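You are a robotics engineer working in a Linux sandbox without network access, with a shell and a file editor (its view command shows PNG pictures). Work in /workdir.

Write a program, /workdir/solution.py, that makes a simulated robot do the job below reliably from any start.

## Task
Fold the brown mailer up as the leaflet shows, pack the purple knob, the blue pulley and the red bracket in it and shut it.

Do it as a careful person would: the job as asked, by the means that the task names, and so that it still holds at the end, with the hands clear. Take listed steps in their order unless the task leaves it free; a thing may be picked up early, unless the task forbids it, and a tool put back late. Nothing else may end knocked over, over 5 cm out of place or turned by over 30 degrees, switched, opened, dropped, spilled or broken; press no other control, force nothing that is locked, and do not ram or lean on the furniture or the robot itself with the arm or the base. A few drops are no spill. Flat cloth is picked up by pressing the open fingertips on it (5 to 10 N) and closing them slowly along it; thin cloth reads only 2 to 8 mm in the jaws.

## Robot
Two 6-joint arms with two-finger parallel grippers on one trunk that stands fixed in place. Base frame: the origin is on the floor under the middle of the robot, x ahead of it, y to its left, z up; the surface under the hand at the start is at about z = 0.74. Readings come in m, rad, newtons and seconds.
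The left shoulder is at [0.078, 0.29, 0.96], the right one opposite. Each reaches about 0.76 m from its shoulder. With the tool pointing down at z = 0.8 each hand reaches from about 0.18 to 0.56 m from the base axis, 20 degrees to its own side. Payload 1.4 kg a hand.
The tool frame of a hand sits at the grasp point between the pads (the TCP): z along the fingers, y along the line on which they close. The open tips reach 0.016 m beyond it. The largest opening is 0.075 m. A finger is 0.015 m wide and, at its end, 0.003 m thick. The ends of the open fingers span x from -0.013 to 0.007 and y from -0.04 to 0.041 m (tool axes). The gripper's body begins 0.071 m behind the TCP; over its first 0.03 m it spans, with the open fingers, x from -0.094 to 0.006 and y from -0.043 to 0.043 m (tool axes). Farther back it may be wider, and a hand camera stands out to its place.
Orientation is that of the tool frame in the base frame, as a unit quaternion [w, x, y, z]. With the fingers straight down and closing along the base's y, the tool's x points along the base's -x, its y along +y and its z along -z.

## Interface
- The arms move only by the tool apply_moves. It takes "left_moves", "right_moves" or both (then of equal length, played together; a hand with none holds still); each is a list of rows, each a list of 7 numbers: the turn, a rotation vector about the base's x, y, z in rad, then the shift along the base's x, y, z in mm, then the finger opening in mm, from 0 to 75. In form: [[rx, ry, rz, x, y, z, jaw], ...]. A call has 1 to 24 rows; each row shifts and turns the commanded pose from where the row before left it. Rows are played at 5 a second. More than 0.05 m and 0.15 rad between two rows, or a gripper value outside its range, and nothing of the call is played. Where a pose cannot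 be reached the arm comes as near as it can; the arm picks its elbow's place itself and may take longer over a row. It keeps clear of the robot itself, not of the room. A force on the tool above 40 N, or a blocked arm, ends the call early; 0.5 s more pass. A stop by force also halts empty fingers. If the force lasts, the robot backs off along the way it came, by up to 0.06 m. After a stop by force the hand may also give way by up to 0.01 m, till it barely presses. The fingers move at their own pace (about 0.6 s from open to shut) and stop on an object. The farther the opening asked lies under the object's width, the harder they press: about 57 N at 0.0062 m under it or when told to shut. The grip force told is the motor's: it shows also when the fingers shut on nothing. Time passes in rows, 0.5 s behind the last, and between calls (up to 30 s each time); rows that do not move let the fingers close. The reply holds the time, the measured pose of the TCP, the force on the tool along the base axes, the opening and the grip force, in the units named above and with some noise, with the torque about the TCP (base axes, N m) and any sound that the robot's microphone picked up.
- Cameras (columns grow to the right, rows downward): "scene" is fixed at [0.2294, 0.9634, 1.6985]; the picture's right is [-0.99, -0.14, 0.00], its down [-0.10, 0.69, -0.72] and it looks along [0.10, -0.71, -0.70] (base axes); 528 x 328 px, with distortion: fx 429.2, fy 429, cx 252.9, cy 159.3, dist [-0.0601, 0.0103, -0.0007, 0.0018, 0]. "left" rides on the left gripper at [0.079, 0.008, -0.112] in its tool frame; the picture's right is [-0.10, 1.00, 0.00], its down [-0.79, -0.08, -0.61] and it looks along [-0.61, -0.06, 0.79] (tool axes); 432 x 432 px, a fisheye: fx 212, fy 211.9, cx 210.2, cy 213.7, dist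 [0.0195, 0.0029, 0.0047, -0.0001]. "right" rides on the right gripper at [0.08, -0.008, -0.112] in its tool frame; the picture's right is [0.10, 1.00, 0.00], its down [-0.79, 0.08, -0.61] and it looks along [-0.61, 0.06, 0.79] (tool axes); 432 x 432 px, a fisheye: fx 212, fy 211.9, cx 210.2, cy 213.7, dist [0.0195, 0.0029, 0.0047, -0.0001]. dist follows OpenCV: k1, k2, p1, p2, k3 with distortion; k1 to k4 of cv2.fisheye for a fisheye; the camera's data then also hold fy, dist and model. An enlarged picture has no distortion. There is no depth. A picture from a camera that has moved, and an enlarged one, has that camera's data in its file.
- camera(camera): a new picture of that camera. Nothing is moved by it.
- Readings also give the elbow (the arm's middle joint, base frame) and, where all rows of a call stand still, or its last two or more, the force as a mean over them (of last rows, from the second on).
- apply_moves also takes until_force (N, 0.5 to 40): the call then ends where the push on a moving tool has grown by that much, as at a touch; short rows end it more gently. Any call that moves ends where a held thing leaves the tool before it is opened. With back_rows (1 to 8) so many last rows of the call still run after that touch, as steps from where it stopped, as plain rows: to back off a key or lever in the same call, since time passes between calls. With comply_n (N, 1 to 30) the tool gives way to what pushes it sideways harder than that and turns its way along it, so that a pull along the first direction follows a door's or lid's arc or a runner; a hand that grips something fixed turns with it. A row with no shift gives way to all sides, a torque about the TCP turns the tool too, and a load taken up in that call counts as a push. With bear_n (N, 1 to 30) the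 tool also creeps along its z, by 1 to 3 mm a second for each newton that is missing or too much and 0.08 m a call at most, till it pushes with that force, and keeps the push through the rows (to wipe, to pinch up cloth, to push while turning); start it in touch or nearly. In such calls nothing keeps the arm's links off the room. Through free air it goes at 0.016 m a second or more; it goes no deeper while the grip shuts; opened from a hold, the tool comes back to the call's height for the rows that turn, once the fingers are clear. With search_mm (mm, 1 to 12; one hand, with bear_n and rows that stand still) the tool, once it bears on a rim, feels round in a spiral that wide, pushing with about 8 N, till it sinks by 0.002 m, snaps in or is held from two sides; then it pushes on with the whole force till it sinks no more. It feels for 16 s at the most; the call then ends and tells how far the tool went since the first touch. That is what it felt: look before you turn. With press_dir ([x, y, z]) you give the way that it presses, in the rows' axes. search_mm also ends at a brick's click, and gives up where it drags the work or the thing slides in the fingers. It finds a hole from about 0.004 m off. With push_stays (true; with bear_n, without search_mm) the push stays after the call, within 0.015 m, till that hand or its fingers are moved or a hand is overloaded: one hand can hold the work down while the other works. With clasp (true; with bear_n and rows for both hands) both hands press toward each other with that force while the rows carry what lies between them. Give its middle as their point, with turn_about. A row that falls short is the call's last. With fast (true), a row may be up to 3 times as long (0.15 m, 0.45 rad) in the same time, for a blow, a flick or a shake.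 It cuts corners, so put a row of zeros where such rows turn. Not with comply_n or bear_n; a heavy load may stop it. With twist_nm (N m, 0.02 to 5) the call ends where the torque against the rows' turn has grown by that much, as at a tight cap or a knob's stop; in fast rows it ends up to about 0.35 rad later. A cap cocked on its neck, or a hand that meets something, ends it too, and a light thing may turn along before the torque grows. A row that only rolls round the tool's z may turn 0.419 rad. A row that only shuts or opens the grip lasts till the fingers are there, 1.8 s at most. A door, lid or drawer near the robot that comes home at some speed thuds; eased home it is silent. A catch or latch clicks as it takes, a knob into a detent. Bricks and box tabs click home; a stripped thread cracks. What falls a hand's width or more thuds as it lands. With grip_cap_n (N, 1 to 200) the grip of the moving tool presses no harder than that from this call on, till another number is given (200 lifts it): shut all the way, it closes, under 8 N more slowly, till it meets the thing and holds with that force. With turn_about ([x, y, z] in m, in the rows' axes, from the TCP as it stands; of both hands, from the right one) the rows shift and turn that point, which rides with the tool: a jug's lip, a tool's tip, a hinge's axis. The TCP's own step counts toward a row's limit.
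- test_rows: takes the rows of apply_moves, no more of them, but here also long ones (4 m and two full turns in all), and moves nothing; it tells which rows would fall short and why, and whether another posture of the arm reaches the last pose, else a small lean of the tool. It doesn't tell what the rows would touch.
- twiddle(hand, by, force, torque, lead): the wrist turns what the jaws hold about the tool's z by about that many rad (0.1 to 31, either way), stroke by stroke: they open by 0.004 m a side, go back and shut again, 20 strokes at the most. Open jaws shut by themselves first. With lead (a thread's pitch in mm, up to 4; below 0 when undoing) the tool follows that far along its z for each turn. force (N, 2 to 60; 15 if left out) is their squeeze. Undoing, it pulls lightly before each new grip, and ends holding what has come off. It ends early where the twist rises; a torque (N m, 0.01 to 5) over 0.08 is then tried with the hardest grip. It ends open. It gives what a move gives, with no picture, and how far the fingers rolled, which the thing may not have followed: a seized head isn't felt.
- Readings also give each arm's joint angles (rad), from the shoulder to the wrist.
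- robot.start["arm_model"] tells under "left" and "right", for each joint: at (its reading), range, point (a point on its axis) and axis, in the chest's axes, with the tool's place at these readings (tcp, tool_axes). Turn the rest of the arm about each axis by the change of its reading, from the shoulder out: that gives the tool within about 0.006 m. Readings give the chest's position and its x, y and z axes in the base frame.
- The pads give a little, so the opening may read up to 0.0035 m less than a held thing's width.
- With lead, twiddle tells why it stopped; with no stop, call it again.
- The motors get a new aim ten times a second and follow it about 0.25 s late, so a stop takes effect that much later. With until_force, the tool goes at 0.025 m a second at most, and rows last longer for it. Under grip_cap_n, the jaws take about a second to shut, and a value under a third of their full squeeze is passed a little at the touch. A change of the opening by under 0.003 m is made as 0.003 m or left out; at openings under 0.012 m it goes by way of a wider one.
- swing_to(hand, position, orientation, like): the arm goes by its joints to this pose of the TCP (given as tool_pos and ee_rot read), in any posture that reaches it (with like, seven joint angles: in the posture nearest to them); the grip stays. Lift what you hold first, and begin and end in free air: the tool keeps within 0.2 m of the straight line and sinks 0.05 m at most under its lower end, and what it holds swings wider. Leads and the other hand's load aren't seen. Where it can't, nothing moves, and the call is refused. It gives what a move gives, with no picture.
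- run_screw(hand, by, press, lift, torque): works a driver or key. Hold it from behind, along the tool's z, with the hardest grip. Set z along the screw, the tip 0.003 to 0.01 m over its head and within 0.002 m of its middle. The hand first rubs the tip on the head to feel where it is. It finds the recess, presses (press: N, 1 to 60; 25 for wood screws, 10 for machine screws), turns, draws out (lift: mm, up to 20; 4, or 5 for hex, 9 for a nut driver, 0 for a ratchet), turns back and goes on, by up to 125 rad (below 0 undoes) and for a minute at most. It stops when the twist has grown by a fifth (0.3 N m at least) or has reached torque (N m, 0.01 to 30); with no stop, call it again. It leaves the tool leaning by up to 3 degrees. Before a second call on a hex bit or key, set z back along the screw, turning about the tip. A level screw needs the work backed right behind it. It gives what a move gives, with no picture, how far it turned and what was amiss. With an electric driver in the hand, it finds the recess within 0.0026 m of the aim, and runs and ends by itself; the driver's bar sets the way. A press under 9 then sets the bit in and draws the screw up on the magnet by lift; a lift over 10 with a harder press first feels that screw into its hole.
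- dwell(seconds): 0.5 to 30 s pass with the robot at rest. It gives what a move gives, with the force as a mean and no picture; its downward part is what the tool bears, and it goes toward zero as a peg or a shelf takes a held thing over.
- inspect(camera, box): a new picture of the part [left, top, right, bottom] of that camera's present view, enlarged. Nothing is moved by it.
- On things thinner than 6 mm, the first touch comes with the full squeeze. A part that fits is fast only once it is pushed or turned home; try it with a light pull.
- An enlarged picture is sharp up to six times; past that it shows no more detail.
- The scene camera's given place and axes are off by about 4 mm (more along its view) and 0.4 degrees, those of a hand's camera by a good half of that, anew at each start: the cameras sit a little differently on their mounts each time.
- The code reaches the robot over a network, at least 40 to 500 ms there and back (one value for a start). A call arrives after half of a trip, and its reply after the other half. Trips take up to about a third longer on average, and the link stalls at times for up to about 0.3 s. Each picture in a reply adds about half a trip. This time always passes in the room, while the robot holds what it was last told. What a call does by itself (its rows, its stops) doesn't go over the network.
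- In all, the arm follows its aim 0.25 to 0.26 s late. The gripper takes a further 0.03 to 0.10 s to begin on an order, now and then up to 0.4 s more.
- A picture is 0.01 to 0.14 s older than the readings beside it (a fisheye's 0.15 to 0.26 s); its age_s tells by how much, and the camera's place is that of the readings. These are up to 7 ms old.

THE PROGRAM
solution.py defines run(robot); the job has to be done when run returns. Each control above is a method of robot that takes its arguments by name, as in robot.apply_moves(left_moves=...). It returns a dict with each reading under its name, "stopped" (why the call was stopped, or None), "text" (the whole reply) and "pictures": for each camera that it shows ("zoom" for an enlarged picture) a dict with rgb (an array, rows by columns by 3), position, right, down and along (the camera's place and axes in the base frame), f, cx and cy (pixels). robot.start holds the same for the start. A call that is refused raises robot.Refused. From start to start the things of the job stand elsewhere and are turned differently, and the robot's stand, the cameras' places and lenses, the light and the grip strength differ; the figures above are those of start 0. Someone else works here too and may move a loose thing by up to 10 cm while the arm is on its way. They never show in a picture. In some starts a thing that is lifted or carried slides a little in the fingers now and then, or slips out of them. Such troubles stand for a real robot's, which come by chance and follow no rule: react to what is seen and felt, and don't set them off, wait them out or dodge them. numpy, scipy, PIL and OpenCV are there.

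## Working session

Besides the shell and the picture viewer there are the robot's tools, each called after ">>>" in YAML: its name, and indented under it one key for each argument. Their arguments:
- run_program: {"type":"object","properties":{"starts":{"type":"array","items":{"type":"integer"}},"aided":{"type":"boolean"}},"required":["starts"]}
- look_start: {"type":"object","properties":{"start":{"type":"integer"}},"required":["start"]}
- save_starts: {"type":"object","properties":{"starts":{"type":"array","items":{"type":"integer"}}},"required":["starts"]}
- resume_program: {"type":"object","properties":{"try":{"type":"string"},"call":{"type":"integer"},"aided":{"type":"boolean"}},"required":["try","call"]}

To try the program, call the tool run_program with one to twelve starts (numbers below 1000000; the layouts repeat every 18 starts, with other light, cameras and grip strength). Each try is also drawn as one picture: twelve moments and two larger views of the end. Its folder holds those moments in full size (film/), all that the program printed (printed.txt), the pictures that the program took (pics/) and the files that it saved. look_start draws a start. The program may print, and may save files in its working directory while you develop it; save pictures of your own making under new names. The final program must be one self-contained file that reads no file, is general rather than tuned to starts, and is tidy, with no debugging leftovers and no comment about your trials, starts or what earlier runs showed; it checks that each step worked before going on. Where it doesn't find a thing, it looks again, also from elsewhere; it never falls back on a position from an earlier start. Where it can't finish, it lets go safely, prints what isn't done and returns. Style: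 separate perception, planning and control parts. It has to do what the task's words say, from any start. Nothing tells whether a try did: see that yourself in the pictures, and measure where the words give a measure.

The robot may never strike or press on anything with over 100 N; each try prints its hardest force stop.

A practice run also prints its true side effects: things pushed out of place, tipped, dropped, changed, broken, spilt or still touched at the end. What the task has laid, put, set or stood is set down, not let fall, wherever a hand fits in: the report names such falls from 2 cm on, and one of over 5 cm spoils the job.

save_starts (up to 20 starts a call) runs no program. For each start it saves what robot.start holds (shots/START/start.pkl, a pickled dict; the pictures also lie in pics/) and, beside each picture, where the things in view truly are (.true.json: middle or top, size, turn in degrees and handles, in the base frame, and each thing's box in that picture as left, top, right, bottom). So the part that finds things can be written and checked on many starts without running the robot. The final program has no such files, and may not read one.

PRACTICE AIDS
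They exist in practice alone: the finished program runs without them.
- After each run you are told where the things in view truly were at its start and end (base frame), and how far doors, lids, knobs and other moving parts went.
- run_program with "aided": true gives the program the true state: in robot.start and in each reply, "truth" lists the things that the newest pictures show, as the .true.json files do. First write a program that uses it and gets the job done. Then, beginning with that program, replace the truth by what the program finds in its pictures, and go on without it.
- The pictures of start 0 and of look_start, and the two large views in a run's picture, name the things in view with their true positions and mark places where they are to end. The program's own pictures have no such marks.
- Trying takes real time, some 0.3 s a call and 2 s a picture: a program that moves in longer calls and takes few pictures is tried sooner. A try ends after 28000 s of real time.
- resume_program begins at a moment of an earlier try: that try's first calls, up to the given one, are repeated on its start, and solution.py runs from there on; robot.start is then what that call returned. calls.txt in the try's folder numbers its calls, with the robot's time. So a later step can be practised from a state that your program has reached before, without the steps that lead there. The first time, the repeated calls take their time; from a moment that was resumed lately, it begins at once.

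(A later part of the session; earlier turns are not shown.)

```bash
cd /workdir && cat src/1_geometry.py src/2_models.py
```

```text
"""Folds a flat mailer into a box, packs three parts in it and shuts it.

Lengths are in mm, angles in degrees and forces in N unless a name says otherwise.
The box frame has its origin under the middle of the floor; u points to the lid,
v to the left and z up. Work on one side is written for the left hand and is
mirrored for the right one.
"""
import itertools
import re
from collections import namedtuple
from dataclasses import dataclass, field, replace

import cv2
import numpy as np
from scipy.optimize import least_squares, minimize


class Setback(Exception):
    """A step did not do what it should have done."""


# ======================================================================================
# Geometry
# ======================================================================================

TABLE = 740.0
MIRROR = np.diag([1.0, -1.0, 1.0, 1.0])


def sind(angle):
    return np.sin(np.radians(angle))


def cosd(angle):
    return np.cos(np.radians(angle))


def unit(vectors):
    vectors = np.asarray(vectors, float)
    return vectors / np.maximum(np.linalg.norm(vectors, axis=-1, keepdims=True), 1e-12)


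def rotation(vector):
    """The matrix of a rotation vector in rad."""
    return cv2.Rodrigues(np.asarray(vector, float))[0]


def rotation_vector(matrix):
    return cv2.Rodrigues(np.ascontiguousarray(matrix[:3, :3]))[0].ravel()


def rot_x(angle):
    return rotation([np.radians(angle), 0, 0])


def rot_y(angle):
    return rotation([0, np.radians(angle), 0])


def rot_z(angle):
    return rotation([0, 0, np.radians(angle)])


def nearest_rotation(matrix):
    left, _, right = np.linalg.svd(matrix)
    return left @ right


def make_pose(turn=None, place=(0, 0, 0)):
    pose = np.eye(4)
    if turn is not None:
        pose[:3, :3] = turn
    pose[:3, 3] = place
    return pose


def shift(x=0, y=0, z=0):
    return make_pose(None, (x, y, z))


def small_motion(numbers):
    """The pose of three shifts followed by a rotation vector in degrees."""
    return make_pose(rotation(np.radians(numbers[3:6])), numbers[:3])


def inverse(pose):
    return make_pose(pose[:3, :3].T, -pose[:3, :3].T @ pose[:3, 3])


def transform(pose, points):
    return np.asarray(points, float) @ pose[:3, :3].T + pose[:3, 3]


def turn_about(point, axis, angle):
    turn = rotation(np.asarray(axis, float) * np.radians(angle))
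    return make_pose(turn, point - turn @ np.asarray(point, float))


def turn_between(start, end):
    """The rotation vector, in base axes, that leads from one pose to another."""
    return rotation_vector(end[:3, :3] @ start[:3, :3].T)


def blend(start, end, share):
    turn = rotation(share * turn_between(start, end)) @ start[:3, :3]
    return make_pose(turn, start[:3, 3] + share * (end[:3, 3] - start[:3, 3]))


def heading(pose):
    return np.degrees(np.arctan2(-pose[0, 1], pose[1, 1]))


def on_table(x, y, yaw=0):
    return make_pose(rot_z(yaw), (x, y, TABLE))


def laid_flat(pose):
    return on_table(pose[0, 3], pose[1, 3], heading(pose))


def near(pose, other, distance, angle):
    return np.linalg.norm((pose - other)[:3, 3]) < distance and np.degrees(np.linalg.norm(turn_between(pose, other))) < angle


def in_polygon(points, polygon):
    sides = np.roll(polygon, -1, 0) - polygon
    to = points[:, None, :2] - polygon
    spans = (to[..., 1] < 0) != (to[..., 1] < sides[:, 1])
    before = to[..., 0] < sides[:, 0] * to[..., 1] / np.where(sides[:, 1] == 0, 1e-9, sides[:, 1])
    return (spans & before).sum(1) % 2 == 1


# ======================================================================================
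# Models: the mailer, the parts, the hand and the arm
# ======================================================================================

CARD = 2.8
BACK_U, LID_U, TUCK_U = 61.5, 119.0, 238.6
WALL_V, WING_V, INNER_V = 95.0, 87.0, 163.0
WALL_HEIGHT = 61.0

Panel = namedtuple("Panel", "parent hinge axis outline")


def make_panels():
    """The blank's panels as they lie flat. Those on the right end in '_r'."""
    notch = [(-120 + 10.5 * sind(a), 10.5 * cosd(a)) for a in range(0, 181, 30)]
    corner = [(269 + 22 * sind(a), -60.7 - 22 * cosd(a)) for a in np.linspace(0, 90, 5)]
    tuck = [(TUCK_U, -82.7)] + corner
    ear = [(64.8, 95), (117.3, 95), (115.3, 127.8), (101.7, 152.5), (68.7, 152.5), (64.8, 148.5)]
    inner = [(58.7, 163), (56, 219), (44, 219), (42, 222.3), (22.7, 222.3), (21, 219)]
    wing = [(122, 87.3), (231.7, 87.3), (215, 136), (172.7, 136), (157.7, 128.5), (144.3, 120),
            (134.3, 112), (127.7, 103.5), (123.7, 95)]
    middle = {
        "floor": (None, (0, 0), (0, 0), [(-61.5, -98.2), (61.5, -98.2), (61.5, 98.2), (-61.5, 98.2)]),
        "front": ("floor", (-BACK_U, 0), (0, 1),
                  [(-61.5, -95.3), (-61.5, 95.3), (-120, 95.3)] + notch + [(-120, -95.3)]),
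        "back": ("floor", (BACK_U, 0), (0, -1), [(61.5, -95.3), (119.2, -95.3), (119.2, 95.3), (61.5, 95.3)]),
        "lid": ("back", (LID_U, 0), (0, -1), [(119.2, -87.3), (238.6, -87.3), (238.6, 87.3), (119.2, 87.3)]),
        "tuck": ("lid", (TUCK_U, 0), (0, -1), tuck + [(u, -v) for u, v in tuck[::-1]]),
    }
    left = {
        "back_ear": ("back", WALL_V, ear),
        "front_ear": ("front", WALL_V, [(-u - 0.3, v) for u, v in ear[::-1]]),
        "outer": ("floor", 98.3, [(-61.5, 98.2), (61.5, 98.2), (63, 103.5), (63, 156.4), (-63, 156.4), (-63, 103.5)]),
        "top": ("outer", 156.4, [(-58.7, 156.4), (58.7, 156.4), (58.7, 163), (-58.7, 163)]),
        "inner": ("top", INNER_V, inner + [(-u, v) for u, v in inner[::-1]]),
        "wing": ("lid", WING_V, wing),
    }
    table = dict(middle)
    for name, (parent, v, outline) in left.items():
        table[name] = (parent, (0, v), (1, 0), outline)
        table[name + "_r"] = (parent if parent in middle else parent + "_r", (0, -v), (-1, 0),
                              [(u, -w) for u, w in outline[::-1]])
    return {name: Panel(parent, np.array([*hinge, CARD / 2]), np.array([*axis, 0.0]), np.array(outline, float))
            for name, (parent, hinge, axis, outline) in table.items()}


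PANELS = make_panels()


def panel_pose(name, folds):
    """Where a panel's flat coordinates lie in the box frame when the creases have these angles."""
    panel = PANELS[name]
    if panel.parent is None:
        return np.eye(4)
    return panel_pose(panel.parent, folds) @ turn_about(panel.hinge, panel.axis, folds.get(name, 0))


def lineage(name):
    """The creases that move a panel."""
    return [] if PANELS[name].parent is None else [name] + lineage(PANELS[name].parent)


@dataclass
class Box:
    """The mailer's pose in the base frame and the angles of its creases."""
    pose: np.ndarray
    folds: dict = field(default_factory=dict)

    def __getitem__(self, crease):
        return self.folds.get(crease, 0.0)

    def panel(self, name):
        return self.pose @ panel_pose(name, self.folds)

    def folded(self, **angles):
        return Box(self.pose, {**self.folds, **angles})

    def placed(self, pose):
        return Box(pose, self.folds)


def prism(outline, low, high):
    return np.array([(x, y, z) for x, y in outline for z in (low, high)], float)


def disc(radius, low, high):
    return prism([(radius * cosd(a), radius * sind(a)) for a in range(0, 360, 20)], low, high)


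# hues: the part's range on a circle of 180; hull: its corners as it lies on the table;
# grip_yaws: the tool's turns about the part at which the jaws hold it well (None: any);
# widths: what the jaws may read on it; slot: its place in the box.
Part = namedtuple("Part", "name hues hull grip_yaws widths slot")
PART_HEIGHT, PART_RADIUS = 20.0, 30.0
PARTS = (
    Part("purple knob", (119, 148), np.vstack([disc(22, 0, 10), disc(9, 10, 20)]), None, (12, 49), (7, 0)),
    Part("blue pulley", (99, 118), disc(21, 0, 20), None, (30, 46), (-16, -39)),
    Part("red bracket", (168, 186), prism([(-31, -15), (31, -15), (0, 16)], 0, 20), (0, 180), (20, 46), (-14, 39)),
)

TIP = 16.0
TOOL_DOWN = np.diag([-1.0, 1.0, -1.0])


def make_finger():
    """Points on the faces of one finger in tool axes; y = 0 is its pad."""
    stations = [-41, -30, -20, -10, 0, 8, 16]
    depths = np.arange(16, -41, -2.0)
    backs = np.interp(depths, stations, [-70, -52, -42, -32, -23, -15, -7])
    thicknesses = np.interp(depths, stations, [22, 18, 13, 9, 5.5, 4, 2.5])
    return np.array([(x, y, z) for z, back, thickness in zip(depths, backs, thicknesses)
                     for x in np.linspace(back, 5, 6) for y in (0, thickness)])


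FINGER = make_finger()


def finger_points(jaw, finger=0):
    """Points of the finger on the tool's +y side (1), its -y side (-1) or of both (0)."""
    points = FINGER + [0, jaw / 2, 0]
    return np.concatenate([points * [1, side, 1] for side in ((finger,) if finger else (1, -1))])


def hand_points(jaw):
    """Points on the fingers, the gripper's body, the wrist and the camera in tool axes."""
    half = max(46, 36 + jaw / 2)
    body = prism(itertools.product((-96, -60, -26, 8), (-half, 0, half)), -96, -61)
    wrist = np.vstack([disc(32, low, low + 35)[::3] for low in (-145, -200)]) + [-44, 0, 0]
    camera = prism(itertools.product((66, 98), (-24, 24)), -138, -100)
    return np.vstack([finger_points(jaw)[::7], body, wrist, camera])


class Kinematics:
    """The six working joints of one arm, as its readings give them."""

    JOINTS = [0, 1, 3, 4, 5, 6]
    STRAIGHTEST_ELBOW = np.radians(26)

    def __init__(self, model, chest):
        self.reference = np.array(model["at"])[self.JOINTS]
        self.limits = np.array(model["range"])[self.JOINTS]
        self.limits[2, 0] = self.STRAIGHTEST_ELBOW
        self.points = 1000 * np.array(model["point"])[self.JOINTS] + chest
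        self.axes = unit(np.array(model["axis"])[self.JOINTS])
        self.tool = make_pose(nearest_rotation(np.array(model["tool_axes"]).T), 1000 * np.array(model["tcp"]) + chest)

    def chain(self, joints):
        """The tool's pose, a point on each joint's axis and the axes."""
        turn, place = np.eye(3), np.zeros(3)
        points, axes = np.empty((6, 3)), np.empty((6, 3))
        for i, angle in enumerate(joints - self.reference):
            points[i], axes[i] = turn @ self.points[i] + place, turn @ self.axes[i]
            turn = turn @ rotation(self.axes[i] * angle)
            place = points[i] - turn @ self.points[i]
        return make_pose(turn, place) @ self.tool, points, axes

    def forward(self, joints):
        return self.chain(joints)[0]

    def tip_jacobian(self, joints):
        tool, points, axes = self.chain(joints)
        return np.cross(axes, transform(tool, [0, 0, TIP]) - points).T

    def solve(self, goal, joints, limits=None):
        """The joints nearest to a pose, and by how many mm and degrees they miss it.

        At a joint's limit the fingertip keeps its place and the turn gives way.
        """
        low, high = (self.limits if limits is None else limits).T
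        joints = np.clip(joints, low, high)
        weights = np.array([1, 1, 1, 25, 25, 25.0])
        for _ in range(40):
            tool, points, axes = self.chain(joints)
            tip = transform(tool, [0, 0, TIP])
            jacobian = np.hstack([np.cross(axes, tip - points), axes]).T * weights[:, None]
            error = np.r_[transform(goal, [0, 0, TIP]) - tip, turn_between(tool, goal)] * weights
            free = np.ones(6, bool)
            for _ in range(3):
                step, columns = np.zeros(6), jacobian[:, free]
                step[free] = np.linalg.solve(columns.T @ columns + 2 * np.eye(free.sum()), columns.T @ error)
                blocked = ((joints <= low) & (step < 0)) | ((joints >= high) & (step > 0))
                if not blocked.any():
                    break
                free &= ~blocked
            size = np.abs(step).max()
            if size < 2e-5:
                break
            joints = np.clip(joints + step * min(1, 0.25 / size), low, high)
        return joints, np.linalg.norm(error[:3]), np.degrees(np.linalg.norm(error[3:]) / 25)


class Arm:
    """Maps joint readings to where the tool and its camera truly are.

    The errors are joint offsets, a small motion of the shoulder and one of the camera on its
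    mount; they are fitted to sightings of the camera's true pose. The wrist sags under gravity.
    """

    ERROR_SPREAD = np.array([0.3, 0.3, 0.4, 4, 4, 4, 20, 20, 20, 0.6, 0.6, 1.5, 2, 2, 4, 0.3, 0.3, 0.4])
    SAG_PER_NM = np.radians([0, 0.05, 0.05, 0.6, 1.4, 0])
    LINK_MASSES = np.array([1.4, 1.0, 0.45, 0.4, 0.75])
    LIMIT_MARGIN = np.radians([3, 3, 7, 3, 3, 3])

    def __init__(self, kinematics, given_mount):
        self.kinematics = kinematics
        self.given_mount = given_mount
        self.sightings = []
        self._set_errors(np.zeros(18))

    def _set_errors(self, errors):
        shoulder = shift(*self.kinematics.points[0])
        self.errors = errors
        self.base = shoulder @ small_motion(errors[6:12]) @ inverse(shoulder)
        self.mount = self.given_mount @ small_motion(errors[12:])

    def _sag(self, joints):
        tool, points, axes = self.kinematics.chain(joints)
        centres = np.vstack([(points[1:4] + points[2:5]) / 2, points[4], transform(tool, [-40, 0, -110])])
        levers = centres[None] - points[:, None]
        torques = (levers[..., 0] * axes[:, None, 1] - levers[..., 1] * axes[:, None, 0]) * self.LINK_MASSES * 9.81e-3
        return self.SAG_PER_NM * np.triu(torques, -1).sum(1)

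    def _offsets(self, joints):
        return np.radians(self.errors[:6]) + self._sag(joints)

    def tool(self, joints):
        return self.base @ self.kinematics.forward(joints + self._offsets(joints))

    def camera(self, joints):
        return self.tool(joints) @ self.mount

    def solve(self, goal, joints):
        """The readings at which the tool truly has this pose, and the miss in mm and degrees."""
        for _ in range(2):
            offsets = self._offsets(joints)
            limits = self.kinematics.limits + offsets[:, None] + np.outer(self.LIMIT_MARGIN, (1, -1))
            true_joints, miss, lean = self.kinematics.solve(inverse(self.base) @ goal, joints + offsets, limits)
            joints = true_joints - offsets
        return joints, miss, lean

    def learn(self, joints, camera_pose):
        """Adds a sighting and fits the errors anew; returns each sighting's remaining miss in mm."""
        self.sightings.append((joints + self._sag(joints), camera_pose))
        return self._fit()

    def forget_worst(self):
        del self.sightings[self._fit().argmax()]
        return self._fit()

    def _fit(self):
        def residuals(errors):
            self._set_errors(errors)
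            misses = []
            for sagged, seen in self.sightings:
                tool, true = self.base @ self.kinematics.forward(sagged + np.radians(errors[:6])), seen @ inverse(self.mount)
                misses.append(np.r_[true[:3, 3] - tool[:3, 3], np.degrees(turn_between(tool, true)) / 0.2])
            return np.r_[np.ravel(misses), errors / self.ERROR_SPREAD]

        best = least_squares(residuals, self.errors, x_scale=self.ERROR_SPREAD, loss="soft_l1", f_scale=2)
        self._set_errors(best.x)
        return np.linalg.norm(best.fun[:-18].reshape(-1, 6), axis=1)
```

```bash
cd /workdir && cat src/3_perception.py
```

```text
# ======================================================================================
# Perception
# ======================================================================================

CARD_COLOUR = np.array([1.22, 1.0, 0.73])
PLAINLY_MORE = 8


def ramp(values, zero, one):
    return np.clip((values - zero) / (one - zero), 0, 1)


def given_pose(data):
    """A camera's pose as the picture's data state it."""
    axes = np.stack([data["right"], data["down"], data["along"]], 1)
    return make_pose(nearest_rotation(axes), 1000 * np.array(data["position"]))


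def balanced(rgb):
    """Takes the camera's colour cast out, by the card that is in view; glare stays as it is."""
    hue, saturation, value = cv2.split(cv2.cvtColor(rgb, cv2.COLOR_RGB2HSV))
    card = rgb[(np.abs(hue - 33) < 10) & (saturation > 0.2) & (value > 90) & (value < 245)]
    if len(card) < 1500:
        return rgb
    gains = np.clip(CARD_COLOUR / np.median(card / card[:, 1:2], 0), 0.88, 1.13)
    return np.float32(rgb * (1 + (gains - 1) * ramp(value, 252, 235)[..., None]))


class Picture:
    """One camera picture with its lens, its pose and what its colours show."""

    def __init__(self, data, pose=None):
        self.pose = given_pose(data) if pose is None else pose
        self.focal = np.array([data["f"], data["fy"]])
        self.centre = np.array([data["cx"], data["cy"]])
        self.distortion = np.array(data["dist"], float)
        self.fisheye = data["model"] == "fisheye"
        self.rgb = balanced(cv2.GaussianBlur(data["rgb"].astype(np.float32), (0, 0), 0.7))
        hue, self.saturation, self.value = cv2.split(cv2.cvtColor(self.rgb, cv2.COLOR_RGB2HSV))
        self.hue = hue / 2
        glaring_card = self.coloured(10, 33, 0.13) * ramp(self.value, 240, 252)
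        self.card = np.maximum(self.coloured(7, 26, 0.24) * ramp(self.value, 28, 40), glaring_card)
        self.mat = self.coloured(38, 92, 0.14) * ramp(self.value, 18, 28)
        pale = ramp(self.saturation, 0.22, 0.17) * ramp(self.value, 115, 135) * (1 - glaring_card)
        self.background = np.maximum(self.mat, pale)
        self.evidence = cv2.resize(self.card - self.background, None, fx=0.25, fy=0.25, interpolation=cv2.INTER_AREA)

    def coloured(self, low, high, saturation):
        away = np.abs((self.hue - (low + high) / 2 + 90) % 180 - 90) - (high - low) / 2
        return ramp(away, 2, -2) * ramp(self.saturation, saturation - 0.03, saturation + 0.03)

    def _pixels(self, seen):
        k = self.distortion
        if self.fisheye:
            radius = np.maximum(np.hypot(seen[..., 0], seen[..., 1]), 1e-9)
            angle = np.arctan2(radius, seen[..., 2])
            square = np.minimum(angle, 1.5) ** 2
            bent = angle * (1 + square * (k[0] + square * (k[1] + square * (k[2] + square * k[3]))))
            return seen[..., :2] * (bent / radius)[..., None] * self.focal + self.centre
        x, y = np.moveaxis(seen[..., :2] / np.maximum(seen[..., 2:], 1e-6), -1, 0)
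        square = x * x + y * y
        gain = 1 + square * (k[0] + square * (k[1] + square * k[4]))
        bent = [x * gain + 2 * k[2] * x * y + k[3] * (square + 2 * x * x),
                y * gain + 2 * k[3] * x * y + k[2] * (square + 2 * y * y)]
        return np.stack(bent, -1) * self.focal + self.centre

    def project(self, points):
        return self._pixels(transform(inverse(self.pose), points))

    def on_plane(self, pixel, height):
        """The point at this height that a pixel shows, or None if the pixel looks above it."""
        plain = guess = (np.asarray(pixel, float) - self.centre) / self.focal
        for _ in range(6):
            angle = max(np.linalg.norm(guess), 1e-9)
            ray = np.r_[guess * np.sin(angle) / angle, np.cos(angle)] if self.fisheye else np.r_[guess, 1]
            guess = guess + plain - (self._pixels(ray) - self.centre) / self.focal
        ray = self.pose[:3, :3] @ ray
        return self.pose[:3, 3] + ray * (height - self.pose[2, 3]) / ray[2] if ray[2] < -0.1 else None

    @staticmethod
    def sample(image, pixels):
        return cv2.remap(image, pixels.astype(np.float32), None, cv2.INTER_LINEAR, borderMode=cv2.BORDER_CONSTANT)

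    def cover(self, loops, scale=1.0):
        """The mask of the pixels that these polygons cover."""
        mask = np.zeros([int(round(size * scale)) for size in self.hue.shape], np.uint8)
        pixels = np.clip((self.project(np.concatenate(loops)) + 0.5) * scale - 0.5, -2000, 2000)
        for polygon in np.split(np.int32(pixels * 8), np.cumsum([len(loop) for loop in loops])[:-1]):
            cv2.fillPoly(mask, [polygon], 1, shift=3)
        return mask

    def blobs(self, part):
        """The convex hulls of the patches that have a part's colour."""
        mask = np.uint8(self.coloured(*part.hues, 0.3) * ramp(self.value, 28, 40) > 0.5)
        mask = cv2.erode(mask, cv2.getStructuringElement(cv2.MORPH_CROSS, (3, 3)))
        contours, _ = cv2.findContours(mask, cv2.RETR_EXTERNAL, cv2.CHAIN_APPROX_SIMPLE)
        hulls = [cv2.convexHull(contour).reshape(-1, 2).astype(np.float32) for contour in contours]
        return [hull for hull in hulls if cv2.contourArea(hull) > 15]


class Outline:
    """Points along the edges of the mailer's panels, for matching it with pictures."""

    def __init__(self, spacing=7, loop_spacing=30):
        points, normals, owners, self.loops = [], [], [], {}
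        for index, (name, panel) in enumerate(PANELS.items()):
            loop = []
            for start, end in zip(panel.outline, np.roll(panel.outline, -1, 0)):
                length, along = np.linalg.norm(end - start), unit(end - start)
                loop += list(np.linspace(start, end, int(length / loop_spacing) + 2)[:-1])
                count = int(round((length - 3) / spacing)) if length > 8 else 0
                for distance in 1.5 + (length - 3) * (np.arange(count) + 0.5) / max(count, 1):
                    points.append([*(start + along * distance), CARD / 2])
                    normals.append([along[1], -along[0], 0])
                    owners.append(index)
            self.loops[name] = np.c_[loop, np.full(len(loop), CARD / 2)]
        self.points, self.normals, self.owners = np.array(points), np.array(normals), np.array(owners)

    def polygons(self, box):
        return [transform(box.panel(name), loop) for name, loop in self.loops.items()]

    def edges(self, box):
        """The points, their outward directions and their panels' normals in the base frame."""
        frames = np.array([box.panel(name) for name in PANELS])[self.owners]
        turned = [np.einsum("nij,nj->ni", frames[:, :3, :3], local) for local in (self.points, self.normals)]
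        return turned[0] + frames[:, :3, 3], turned[1], frames[:, :3, 2]


OUTLINE = Outline()

# Spreads of a box's pose: shifts along, then turns about the base's x, y and z.
ON_TABLE = (12, 12, 1, 0.6, 0.6, 5)
SLIGHTLY_RAISED = (15, 15, 5, 3, 4, 6)
IN_THE_AIR = (20, 20, 15, 8, 8, 8)
UNCALIBRATED = (80, 80, 60, 10, 10, 15)

Sighting = namedtuple("Sighting", "box hits agreement")


def match_edges(picture, box, reach):
    """Looks across the box's silhouette for the border between card and background.

    Returns the points' indices, their places, the pixels found, the directions of search and
    for how many other points the picture plainly shows no border.
    """
    points, outward, faces = OUTLINE.edges(box)
    pixels = picture.project(points)
    along = unit(picture.project(points + np.cross(faces, outward)) - pixels)
    across = np.stack([along[:, 1], -along[:, 0]], 1)
    across *= np.sign(np.sum(across * (picture.project(points + outward) - pixels), 1))[:, None]
    outer_face = np.sign(np.sum(across * (picture.project(points + faces) - pixels), 1))
    points = points + faces * outer_face[:, None] * CARD / 2
    pixels = picture.project(points)

    def strip(image, offsets, chosen=slice(None)):
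        return picture.sample(image, pixels[chosen, None] + across[chosen, None] * offsets[None, :, None])

    in_view = np.all((pixels > 4) & (pixels < np.array(picture.hue.shape[::-1]) - 5), 1)
    rim = np.flatnonzero(in_view & ~strip(picture.cover(OUTLINE.polygons(box)), np.array([2.5, 4.5, 7])).any(1))
    if not len(rim):
        return rim, points[rim], pixels[rim], across[rim], 0
    margin = 16
    offsets = np.arange(-2 * reach - margin, 2 * reach + margin + 1) / 2
    card, background, rgb = (strip(image, offsets, rim) for image in (picture.card, picture.background, picture.rgb))

    def window(profile, first, last):
        return np.stack([profile[:, margin + k:profile.shape[1] - margin + k] for k in range(first, last + 1)])

    contrast = np.linalg.norm(window(rgb, 2, 2)[0] - window(rgb, -2, -2)[0], axis=-1)
    inside = (window(card, -16, -3).max(0) > 0.6) & (window(background, -9, -4).mean(0) < 0.35)
    outside = window(background, 4, 9).mean(0) > 0.55
    offsets = offsets[margin:-margin]
    merit = contrast * inside * outside * np.exp(-0.5 * (offsets / reach) ** 2)
    best, rows = np.clip(merit.argmax(1), 1, len(offsets) - 2), np.arange(len(rim))
    before, peak, after = (contrast[rows, best + k] for k in (-1, 0, 1))
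    offset = offsets[best] + 0.5 * np.clip(0.5 * (before - after) / np.minimum(before - 2 * peak + after, -1e-6), -1, 1)
    hit = merit[rows, best] > 6
    plain = np.maximum(card.mean(1), background.mean(1)) > 0.85
    chosen = rim[hit]
    return chosen, points[chosen], pixels[chosen] + across[chosen] * offset[hit, None], across[chosen], np.sum(plain & ~hit)


def fit_box(pictures, guess, pose_spread=ON_TABLE, fold_spreads=None, reaches=(24, 16, 11, 7, 5, 3, 3)):
    """Fits the box's pose and the named creases to its silhouettes, starting from a guess."""
    fold_spreads = fold_spreads or {}
    spreads = np.r_[pose_spread, list(fold_spreads.values())]
    moves = {crease: np.array([crease in lineage(name) for name in PANELS]) for crease in fold_spreads}
    change, box, hits, misses = np.zeros(len(spreads)), guess, 0, 0
    for reach in reaches:
        rows, errors, misses = [np.zeros((0, len(spreads)))], [np.zeros(0)], 0
        for picture in pictures:
            chosen, points, found, across, missed = match_edges(picture, box, reach)
            pixels = picture.project(points)
            slope = np.stack([np.sum(across * (picture.project(points + step) - pixels), 1) for step in np.eye(3)], 1)
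            columns = [slope, np.radians(np.cross(points - box.pose[:3, 3], slope))]
            for crease, moved in moves.items():
                frame, panel = box.panel(crease), PANELS[crease]
                swing = np.cross(frame[:3, :3] @ panel.axis, points - transform(frame, panel.hinge))
                columns.append(np.radians(np.sum(swing * slope, 1) * moved[OUTLINE.owners[chosen]])[:, None])
            rows.append(np.hstack(columns))
            errors.append(np.sum(across * (found - pixels), 1))
            misses += missed
        rows, errors, step = np.vstack(rows), np.concatenate(errors), np.zeros(len(spreads))
        noise = 1.5 + 0.5 * reach
        for round_ in range(4):
            weights = 1 / (1 + ((errors - rows @ step) / ((0.25 if round_ else 1) * reach)) ** 2) / noise ** 2
            step = np.linalg.solve(rows.T @ (rows * weights[:, None]) + np.diag(spreads ** -2.0),
                                   rows.T @ (weights * errors) - change / spreads ** 2)
        change = change + step
        pose = make_pose(rotation(np.radians(step[3:6])) @ box.pose[:3, :3], box.pose[:3, 3] + step[:3])
        box = Box(pose, {**box.folds, **{crease: box[crease] + angle for crease, angle in zip(moves, step[6:])}})
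        hits = np.sum(np.abs(errors - rows @ step) < 2)
        misses += len(errors) - hits
    return Sighting(box, int(hits), hits / max(hits + misses, 1))


def card_score(pictures, polygons):
    """How much more card than background these polygons cover, in blocks of 4 by 4 pixels."""
    return sum(float(np.sum(picture.evidence * picture.cover(polygons, 0.25))) for picture in pictures)


def search_box(pictures, guess, spans, steps):
    """Tries a grid of shifts and turns on the table; returns the box that covers the most card."""
    polygons = OUTLINE.polygons(guess)
    grids = [np.arange(-(span // step), span // step + 1) * step for span, step in zip(spans, steps)]
    motions = [shift(x, y) @ turn_about(guess.pose[:3, 3], (0, 0, 1), yaw) for x, y, yaw in itertools.product(*grids)]
    best = max(motions, key=lambda motion: card_score(pictures, [transform(motion, loop) for loop in polygons]))
    return guess.placed(best @ guess.pose)


def convincing(sighting, hits=45):
    return sighting.hits >= hits and sighting.agreement >= 0.62


def scan_folds(pictures, box, creases):
    """Swings one crease after another through its range, and keeps the angles that plainly cover more card."""
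    def score(option):
        return card_score(pictures, OUTLINE.polygons(option))

    for _ in range(3):
        before = box
        for crease in creases:
            best = max((box.folded(**{crease: angle}) for angle in range(-30, 151, 10)), key=score)
            if score(best) > score(box) + PLAINLY_MORE * len(pictures):
                box = best
        if box is before:
            break
    return box


def refit_box(pictures, guess, pose_spread, creases, unsure):
    """Fits the box round a guess from several starts; the unsure creases may have any angle."""
    fold_spreads = {crease: 12 if crease in unsure else 5 for crease in creases}

    def best(starts):
        return max((fit_box(pictures, start, pose_spread, fold_spreads) for start in starts),
                   key=lambda sighting: sighting.hits * sighting.agreement)

    steps = [sign * spread * axis for spread, axis in zip(pose_spread, np.eye(3)) if spread > 5 for sign in (1, -1)]
    starts = [guess] + [guess.placed(shift(*step) @ guess.pose) for step in steps]
    starts += [guess.folded(**{crease: guess[crease] + angle}) for crease in unsure for angle in (12, -12)]
    sighting = best(starts + [scan_folds(pictures, guess, unsure)])
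    if not convincing(sighting):
        sighting = best([sighting.box, search_box(pictures, guess, (120, 120, 30), (20, 20, 10))])
    scanned = scan_folds(pictures, sighting.box, unsure)
    return sighting if scanned is sighting.box else best([scanned])


def part_overlap(picture, blobs, part, pose):
    """How well a part at this pose matches a patch of its colour, from 0 to 1."""
    model = cv2.convexHull(picture.project(transform(pose, part.hull)).astype(np.float32)).reshape(-1, 2)
    area = cv2.contourArea(model)
    shared = [(cv2.intersectConvexConvex(model, blob)[0], cv2.contourArea(blob)) for blob in blobs]
    return max([common / (area + own - common) for common, own in shared if 0 < common <= area * 1.01], default=0.0)


def find_part(pictures, part, near=None, within=1e9):
    """The pose of a part that lies at table height and its best match in one picture; or None, 0."""
    views = [(picture, picture.blobs(part)) for picture in pictures]
    yaws = (0,) if part.grip_yaws is None else range(0, 360, 40)

    def overlaps(guess):
        return np.array([part_overlap(picture, blobs, part, on_table(*guess)) for picture, blobs in views])

    def cost(guess):
        return -np.sum(overlaps(guess) ** 2)

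    places = [picture.on_plane(blob.mean(0), TABLE + PART_HEIGHT / 2) for picture, blobs in views for blob in blobs]
    places = [place[:2] for place in places if place is not None and 120 < place[0] < 720 and abs(place[1]) < 720]
    places = [place for place in places if near is None or np.linalg.norm(place - near[:2]) < within]
    if not places:
        return None, 0.0
    place = min(places, key=lambda spot: cost((*spot, 0)))
    fits = []
    for yaw in yaws:
        first = np.r_[place, yaw]
        simplex = np.vstack([first, first + np.diag([6, 6, 15])])
        fits.append(minimize(cost, first, method="Nelder-Mead", options={"initial_simplex": simplex, "xatol": 0.3, "fatol": 1e-3}))
    best = min(fits, key=lambda fit: fit.fun).x
    return on_table(*best), overlaps(best).max()


class TableMap:
    """A marked area of the table."""

    CELL = 10.0
    ORIGIN = np.array([100.0, -800.0])
    CELLS = ORIGIN + CELL * np.stack(np.meshgrid(np.arange(75), np.arange(161), indexing="ij"), -1)

    def __init__(self):
        self.marked = np.zeros(self.CELLS.shape[:2], bool)

    def mark_bare_mat(self, picture):
        points = np.concatenate([self.CELLS, np.full((*self.marked.shape, 1), TABLE)], -1)
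        steep = unit(picture.pose[:3, 3] - points)[..., 2] > 0.3
        self.marked |= steep & (picture.sample(picture.mat, picture.project(points)) > 0.7)

    def mark_hull(self, points, grow=0):
        cells = np.int32(np.round((np.asarray(points)[:, :2] - self.ORIGIN) / self.CELL))
        mask = cv2.fillConvexPoly(np.zeros(self.marked.shape, np.uint8), cv2.convexHull(cells[:, ::-1].copy()), 1)
        self.marked |= cv2.dilate(mask, np.ones((2 * grow + 1, 2 * grow + 1), np.uint8)) > 0

    def depth(self, points):
        """How far each point lies inside the marked area; negative outside it."""
        area = cv2.morphologyEx(np.uint8(self.marked), cv2.MORPH_CLOSE, np.ones((3, 3), np.uint8))
        distance = cv2.distanceTransform(area, cv2.DIST_L2, 5) - cv2.distanceTransform(1 - area, cv2.DIST_L2, 5)
        index = np.round((np.asarray(points)[..., :2] - self.ORIGIN) / self.CELL).astype(int)
        index = np.clip(index, 0, np.array(area.shape) - 1)
        return self.CELL * (distance - np.sign(distance) / 2)[index[..., 0], index[..., 1]]
```

```bash
cd /workdir && cat src/4_control.py src/6_bench.py src/9_job.py
```

```text
# ======================================================================================
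# Control
# ======================================================================================

NO_PUSH = (0.0, 0.0, 0.0)
ROWS_PER_CALL = 24

# What a hand grips, the opening that it read and, for a part, the tool's height while it stands on the table.
Hold = namedtuple("Hold", "thing width height")
# The joints at an aim, the way in which they last turned and how far beyond them they are sent.
Order = namedtuple("Order", "joints travel lead jaw")


def down(force):
    return np.array([0.0, 0.0, -force])


@dataclass(frozen=True)
class Aim:
    """A true pose of the tool, its opening, the force that its tip exerts and the mm per row on the way there."""
    pose: np.ndarray
    jaw: float = 0.0
    push: np.ndarray = field(default_factory=lambda: np.zeros(3))
    step: float = 30.0

    def but(self, **changes):
        return replace(self, **changes)

    def eased(self):
        return replace(self, push=np.zeros(3))

    def backed_off(self, distance, step=25):
        return Aim(self.pose @ shift(z=-distance), self.jaw, step=step)

    def rows_to(self, goal):
        needs = (np.linalg.norm(goal.pose[:3, 3] - self.pose[:3, 3]) / goal.step,
                 np.linalg.norm(turn_between(self.pose, goal.pose)) / 0.11,
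                 np.linalg.norm(goal.push - self.push) / 6, abs(goal.jaw - self.jaw) / 25)
        return max(1, int(np.ceil(max(needs))))

    def towards(self, goal, share):
        return Aim(blend(self.pose, goal.pose, share), self.jaw + share * (goal.jaw - self.jaw),
                   self.push + share * (goal.push - self.push), goal.step)


def read_pose(reply, name):
    w, *axis = reply[name + "_ee_rot"]
    turn = unit(axis) * 2 * np.arctan2(np.linalg.norm(axis), w)
    return make_pose(rotation(turn), 1000 * np.array(reply[name + "_tool_pos"]))


class Hand:
    """One arm's readings and aims. Its joints are springs with friction, so the order lies beyond the aim."""

    STIFFNESS = np.array([80, 80, 80, 10, 10, 10.0])
    FRICTION_LAG = np.radians([0.35, 0.8, 0.8, 0.6, 0.45, 0.45])
    LONGEST_LEAD = 115.0  # beyond this the robot takes the arm to be blocked

    def __init__(self, name, start):
        self.name = name
        self.side = 1 if name == "left" else -1
        self.kinematics = Kinematics(start["arm_model"][name], 1000 * np.array(start["chest position"]))
        self.arm = Arm(self.kinematics, inverse(read_pose(start, name)) @ given_pose(start["pictures"][name]))
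        self.hold = None
        self.astray = False
        self.read(start)
        self.rest_here(self.width)

    def own(self, panel):
        """The name of this hand's panel of a pair."""
        return panel if self.side > 0 else panel + "_r"

    def own_folds(self, **angles):
        return {self.own(crease): angle for crease, angle in angles.items()}

    def read(self, reply):
        self.read_pose = read_pose(reply, self.name)
        self.joints = self.kinematics.solve(self.read_pose, np.array(reply[self.name + "_joint angles"])[Kinematics.JOINTS])[0]
        self.width = 1000 * reply[self.name + "_grip_width"]

    def rest_here(self, jaw):
        self.commanded = self.read_pose
        self.aim = Aim(self.tool(), min(jaw, 75.0))
        self.order = Order(self.joints, np.zeros(6), np.zeros(6), self.aim.jaw)

    def tool(self):
        return self.arm.tool(self.joints)

    def tip_error(self):
        return transform(self.tool(), [0, 0, TIP]) - transform(self.aim.pose, [0, 0, TIP])

    def learn(self, camera_pose):
        misses = self.arm.learn(self.joints, camera_pose)
        self.aim = self.aim.but(pose=self.arm.tool(self.order.joints))
        return misses

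    def orders(self, path):
        joints = settled = self.order.joints
        travel, orders = self.order.travel, []
        for aim in path:
            joints, miss, _ = self.arm.solve(aim.pose, joints)
            if miss > (3 if aim.step < 30 else 30):
                raise Setback(f"the {self.name} arm cannot reach its aim")
            turning = np.abs(joints - settled) > np.radians(0.12)
            travel = np.where(turning, np.sign(joints - settled), 0.8 * travel)
            settled = np.where(turning, joints, settled)
            jacobian = self.kinematics.tip_jacobian(joints)
            spring = aim.push @ jacobian / 1000 / self.STIFFNESS
            spring *= min(1, self.LONGEST_LEAD / max(np.linalg.norm(jacobian @ spring), 1))
            orders.append(Order(joints, travel, self.FRICTION_LAG * travel + spring, aim.jaw))
        return orders

    def command(self, order):
        return self.kinematics.forward(np.clip(order.joints + order.lead, *self.kinematics.limits.T))

    def rows(self, orders):
        """The rows that give these orders, and the commanded pose at which they end."""
        rows, now = [], self.commanded
        for order in orders:
            pose = self.command(order)
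            turn, step = turn_between(now, pose), pose[:3, 3] - now[:3, 3]
            share = min(1, 0.148 / max(np.linalg.norm(turn), 1e-9), 49.5 / max(np.linalg.norm(step), 1e-9))
            now = make_pose(rotation(share * turn) @ now[:3, :3], now[:3, 3] + share * step)
            rows.append([float(number) for number in (*(share * turn), *(share * step), np.clip(order.jaw, 0, 75))])
        return rows, now


class Driver:
    """Plays aims on the robot and takes its pictures."""

    def __init__(self, robot):
        self.robot = robot
        self.hands = (Hand("left", robot.start), Hand("right", robot.start))
        self.clicks = 0

    def move(self, aims, wait=0):
        """Leads each hand through its list of aims; lists of equal length keep in step. Then waits some rows."""
        paths = self._paths(aims, wait)
        length, done, restarts = len(next(iter(paths.values()))), 0, 0
        orders = {hand: hand.orders(paths[hand]) if hand in paths else [hand.order] * length for hand in self.hands}
        while done < length:
            end = min(done + ROWS_PER_CALL, length)
            stop = self._play(orders, done, end)["stopped"]
            row = re.search(r"row (\d+)", stop or "")
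            reached = done + int(row.group(1)) if row else end
            for hand in self.hands:
                hand.order = orders[hand][reached - 1]
            for hand, path in paths.items():
                hand.aim = path[reached - 1]
            if stop:
                self._after_stop(stop, restarts)
                restarts += 1
            done = reached - 1 if stop else end
            self._check_holds()

    def dwell(self, seconds):
        self._read(self.robot.dwell(seconds=seconds))
        self._check_holds()

    def restate(self, hand):
        """After a stop the robot's command is known only roughly; a swing to it, in free air, sets it exactly."""
        turn = rotation_vector(hand.commanded)
        angle = np.linalg.norm(turn)
        self._read(self.robot.swing_to(hand=hand.name, position=(hand.commanded[:3, 3] / 1000).tolist(),
                                       orientation=np.r_[np.cos(angle / 2), np.sin(angle / 2) * unit(turn)].tolist(),
                                       like=np.insert(hand.joints, 2, 0).tolist()))
        hand.astray = False

    def picture(self, hand):
        """A picture from a hand's camera, at the camera's true pose."""
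        return Picture(self.robot.camera(camera=hand.name)["pictures"][hand.name], hand.arm.camera(hand.joints))

    def scene_picture(self):
        return Picture(self.robot.camera(camera="scene")["pictures"]["scene"])

    @staticmethod
    def _paths(aims, wait):
        counts = {hand: [start.rows_to(goal) for start, goal in zip([hand.aim] + goals, goals)]
                  for hand, goals in aims.items()}
        if len({len(goals) for goals in aims.values()}) == 1:
            counts = dict.fromkeys(aims, np.max(list(counts.values()), 0))
        paths = {hand: [start.towards(goal, (row + 1) / count)
                        for start, goal, count in zip([hand.aim] + goals, goals, counts[hand]) for row in range(count)]
                 for hand, goals in aims.items()}
        length = max(map(len, paths.values())) + wait
        return {hand: path + path[-1:] * (length - len(path)) for hand, path in paths.items()}

    def _play(self, orders, start, end):
        """Plays some of the orders. Where their leads would seem to meet the robot, the pushes are eased."""
        for _ in range(5):
            plans = {hand: hand.rows(sequence[start:end]) for hand, sequence in orders.items()}
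            moves = {hand.name + "_moves": rows for hand, (rows, _) in plans.items()}
            shortfall = re.search(r"fall short: rows? (\d+)", self.robot.test_rows(**moves)["text"])
            if not shortfall:
                break
            first = start + max(int(shortfall.group(1)) - 2, 0)
            for sequence in orders.values():
                sequence[first:] = [order._replace(lead=0.75 * order.lead) for order in sequence[first:]]
        else:
            raise Setback("an arm would meet the robot or the other arm")
        reply = self.robot.apply_moves(**moves)
        for hand, (_, pose) in plans.items():
            hand.commanded = pose
        self._read(reply)
        return reply

    def _read(self, reply):
        for hand in self.hands:
            hand.read(reply)
        self.clicks += str(reply.get("heard", "")).count("click")

    def _after_stop(self, stop, restarts):
        """Card that springs away from closing jaws stops a call too; only then does the move go on."""
        for hand in self.hands:
            hand.commanded, hand.astray = hand.read_pose, True
        if "left the tool" not in stop or restarts >= 4:
            for hand in self.hands:
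                hand.rest_here(hand.aim.jaw)
            raise Setback(stop)

    def _check_holds(self):
        for hand in self.hands:
            if hand.hold and hand.width < hand.hold.width / 2:
                hand.hold = None
                raise Setback(f"the {hand.name} hand lost its hold")


# ======================================================================================
# The bench: looking and moving with a belief of where things are
# ======================================================================================

LOOKOUT = viewing((-110, 260, 260), (20, 0, 80))
ONE_CARD = (1.3, 4.0)
DOUBLE_WALL = (6.5, 10.5)


class Bench:
    """The robot at its work, and what it believes of the mailer and the parts."""

    def __init__(self, robot):
        self.driver = Driver(robot)
        self.hands = self.driver.hands
        self.box = Box(on_table(325, 50))
        self.parts = {}
        self.mat = TableMap()
        self.unsure, self.settled = set(), set()

    def other(self, hand):
        return self.hands[hand.side > 0]

    def reach(self, hand):
        return Reach(hand, self.box.pose)

    def move(self, aims, wait=0, pose=None, **folds):
        """Moves the hands; the mailer is expected to take this pose and these folds."""
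        self.unsure.update(folds)
        self.driver.move(aims, wait)
        self.expect(pose, **folds)

    def expect(self, pose=None, **folds):
        self.box = Box(self.box.pose if pose is None else pose, {**self.box.folds, **folds})
        self.unsure.update(folds)

    def settle(self, **folds):
        """These creases are locked and need no more looking at."""
        self.expect(**folds)
        self.settled.update(folds)

    def confirm_hold(self, hand, thing, widths):
        if not widths[0] < hand.width < widths[1]:
            raise Setback(f"the {hand.name} hand missed the {thing}: it closed to {hand.width:.1f} mm")
        hand.hold = Hold(thing, hand.width, hand.tool()[2, 3] if thing in self.parts else None)

    def release(self, hand, jaw=30, distance=60):
        hand.hold = None
        opened = hand.aim.eased().but(jaw=jaw)
        self.move({hand: [hand.aim.eased(), opened, opened, opened.backed_off(distance)]})

    def withdraw(self):
        """Lowers what the hands hold to the table, lets go and draws both hands back."""
        def drop(hand):
            if hand.hold is None:
                return 0
            if hand.hold.height:
                return hand.aim.pose[2, 3] - hand.hold.height
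            return min(transform(self.box.pose, (u, 0, 0))[2] for u in (-BACK_U, BACK_U)) - TABLE

        lowered = {hand: Aim(shift(z=-max(0, drop(hand))) @ hand.aim.pose, hand.aim.jaw, step=10) for hand in self.hands}
        opened = {hand: aim.but(jaw=np.clip(hand.width + 12, 30, 75)) for hand, aim in lowered.items()}
        holders = [hand for hand in self.hands if hand.hold]
        for hand in holders:
            hand.hold = None
        for group in ([hand for hand in self.hands if hand not in holders], holders):
            if group:
                self.move({hand: [lowered[hand], opened[hand], opened[hand], opened[hand].backed_off(70)] for hand in group})

    def look(self, hands, spread=ON_TABLE):
        """Takes pictures from where these hands are and fits the mailer to them."""
        pictures = [self.driver.picture(hand) for hand in hands]
        guess = self.box.placed(laid_flat(self.box.pose)) if spread == ON_TABLE else self.box
        creases = [crease for crease in PANELS if crease in guess.folds and crease not in self.settled]
        sighting = refit_box(pictures, guess, spread, creases, [crease for crease in creases if crease in self.unsure])
        if not convincing(sighting):
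            raise Setback("the mailer is not to be made out")
        self.box, self.unsure = sighting.box, set()
        if spread == ON_TABLE:
            self.box = self.box.placed(laid_flat(self.box.pose))
        return pictures

    def look_out(self, hands, spread=ON_TABLE):
        """Looks at the mailer from above its sides."""
        self.move({hand: [Reach(hand, laid_flat(self.box.pose)).pose(LOOKOUT, hand.aim.jaw, step=40)] for hand in hands}, wait=1)
        for hand in hands:
            if hand.astray:
                self.driver.restate(hand)
        return self.look(hands, spread)


class Survey:
    """Finds the flat mailer and the parts, and calibrates both arms on the mailer's outline."""

    # The TCP's place over the mailer and the tool's attitude.
    VIEWS = (((20, 120, 120), (-10, 0, 25)), ((10, 135, 110), (-90, -10, 0)), ((30, 135, 130), (-60, -8, 44)),
             ((20, 110, 130), (-30, 8, 0)), ((50, 130, 135), (0, -25, 6)), ((20, 170, 160), (80, 0, 45)))
    FIRST_REACHES = (28, 24, 20, 16, 11, 7, 5, 3, 3)

    def __init__(self, bench):
        self.bench = bench
        self.pictures = []

    def calibrate(self):
        bench, driver = self.bench, self.bench.driver
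        self.find_blank()
        x, y = bench.box.pose[:2, 3]
        centre = on_table(max(330, x + 30), np.clip(y, -60, 100))
        for hand in bench.hands:
            hand.arm.sightings.clear()
        self.pictures, misses = [], {}
        bench.move({hand: [Reach(hand, centre).pose(make_pose(TOOL_DOWN, (0, 170, 210)), 75, step=40)] for hand in bench.hands})
        for place, angles in self.VIEWS:
            bench.move({hand: [Reach(hand, centre).pose(make_pose(attitude(*angles), place), 75, step=40)] for hand in bench.hands},
                       wait=2)
            for hand in bench.hands:
                picture = driver.picture(hand)
                seen = self.sight_blank(picture, (60, 60, 16))
                if seen:
                    picture.pose = bench.box.pose @ inverse(seen.pose) @ picture.pose
                    misses[hand] = hand.learn(picture.pose)
                    self.pictures.append(picture)
        for hand in bench.hands:
            if len(misses.get(hand, [])) > 4 and misses[hand].max() > 6:
                misses[hand] = hand.arm.forget_worst()
            if len(misses.get(hand, [])) < 4 or misses[hand].max() > 6:
                raise Setback("the pictures of the flat mailer disagree")
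        for picture in self.pictures:
            bench.mat.mark_bare_mat(picture)
        for polygon in OUTLINE.polygons(bench.box):
            bench.mat.mark_hull(polygon, grow=1)

    def sight_blank(self, picture, spans):
        """The flat mailer where a hand's picture shows it, or None."""
        for searched in (False, True):
            guess = search_box([picture], self.bench.box, spans, (30, 30, 16)) if searched else self.bench.box
            sighting = fit_box([picture], guess, UNCALIBRATED, reaches=self.FIRST_REACHES)
            if sighting.hits >= 75 and sighting.agreement >= 0.72:
                return sighting.box
        return None

    def find_blank(self):
        """The scene camera places the mailer best, where a hand's camera bears it out."""
        bench, spans = self.bench, (150, 300, 48)
        bench.box = Box(on_table(325, 50))
        scene = bench.driver.scene_picture()
        from_scene = fit_box([scene], search_box([scene], bench.box, spans, (30, 30, 16)), reaches=(12, 8, 5, 3, 3))
        from_hand = next(filter(None, (self.sight_blank(bench.driver.picture(hand), spans) for hand in bench.hands)), None)
        if convincing(from_scene) and (not from_hand or np.linalg.norm((from_hand.pose - from_scene.box.pose)[:3, 3]) < 70):
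            bench.box = Box(laid_flat(from_scene.box.pose))
        elif from_hand:
            bench.box = Box(laid_flat(from_hand.pose))
        else:
            raise Setback("the flat mailer is not in sight")

    def find_parts(self):
        for part in PARTS:
            pose, overlap = find_part(self.pictures, part)
            self.bench.parts[part.name] = pose if overlap > 0.55 else self.search_part(part)
            self.bench.mat.mark_hull(transform(self.bench.parts[part.name], part.hull), grow=2)

    def search_part(self, part):
        """Looks over the table from one place after another."""
        bench = self.bench
        for x, y, yaw in ((330, 230, 0), (330, 330, 40), (300, 200, -50), (260, 330, 70)):
            bench.move({hand: [Reach(hand, on_table(0, 0)).pose(make_pose(attitude(yaw), (x, y, 250)), 75, step=40)]
                        for hand in bench.hands})
            pose, overlap = find_part([bench.driver.picture(hand) for hand in bench.hands], part)
            if overlap > 0.55:
                return pose
        raise Setback(f"the {part.name} is not in sight")


# ======================================================================================
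# The job
# ======================================================================================


class Job:
    """Does the steps in their order and tries a step again after a setback."""

    ATTEMPTS = 3

    def __init__(self, robot):
        self.bench = Bench(robot)
        self.layout = self.long_walls = None
        self.done = 0

    def steps(self):
        return [("finding the mailer and the parts", self.survey), ("making room", self.make_room),
                ("folding the back wall", self.back_wall), ("folding the front wall", self.front_wall),
                ("folding the first side", self.first_side), ("folding the second side", self.second_side),
                ("packing the parts", self.pack), ("bending the lid's flaps", self.flaps), ("shutting the lid", self.shut)]

    def survey(self):
        survey = Survey(self.bench)
        survey.calibrate()
        survey.find_parts()

    def make_room(self):
        bench = self.bench
        self.layout = Layout(bench.hands, bench.mat, bench.box.pose)
        self.long_walls = LongWalls(bench, self.layout.leader, self.layout.first)
        bench.move({hand: [Reach(hand, self.layout.packing).tip((-30, 230, 150), attitude(0, -20), step=40)] for hand in bench.hands})
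        Porter(bench, self.layout).clear_the_way()

    def back_wall(self):
        if self.bench.box["back"] < 25 and not near(self.bench.box.pose, self.layout.start, 25, 10):
            self.make_room()
        self.long_walls.bring_to_place()
        self.long_walls.crease_back()

    def front_wall(self):
        self.long_walls.fold_front()

    def first_side(self):
        SideWall(self.bench, self.layout.leader).fold_first()

    def second_side(self):
        SideWall(self.bench, self.layout.follower).fold_second(self.layout.second)

    def pack(self):
        bench, porter = self.bench, Porter(self.bench, self.layout)
        if self.layout.leader.hold:
            slide_by_wall(bench, self.layout.leader, self.layout.packing)
            bench.release(self.layout.leader)
        bench.look_out(bench.hands)
        for part in PARTS:
            if not porter.is_inside(part):
                porter.pack(part)

    def flaps(self):
        Lid(self.bench, self.layout.leader).bend_flaps()

    def shut(self):
        Lid(self.bench, self.layout.leader).shut()

    def recover(self):
        """Sets down what is held, takes both hands out of the way and looks at the mailer anew."""
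        try:
            self.bench.withdraw()
            if self.done:
                self.bench.look_out(self.bench.hands)
        except (Setback, self.bench.driver.robot.Refused) as trouble:
            print(f"While recovering: {trouble}")

    def attempt(self, name, step):
        for _ in range(self.ATTEMPTS):
            try:
                step()
                return True
            except (Setback, self.bench.driver.robot.Refused) as trouble:
                print(f"While {name}: {trouble}")
                self.recover()
        return False

    def run(self):
        steps = self.steps()
        while self.done < len(steps) and self.attempt(*steps[self.done]):
            self.done += 1
        if self.done < len(steps):
            print("Not done:", "; ".join(name for name, _ in steps[self.done:]))


def run(robot):
    Job(robot).run()
```

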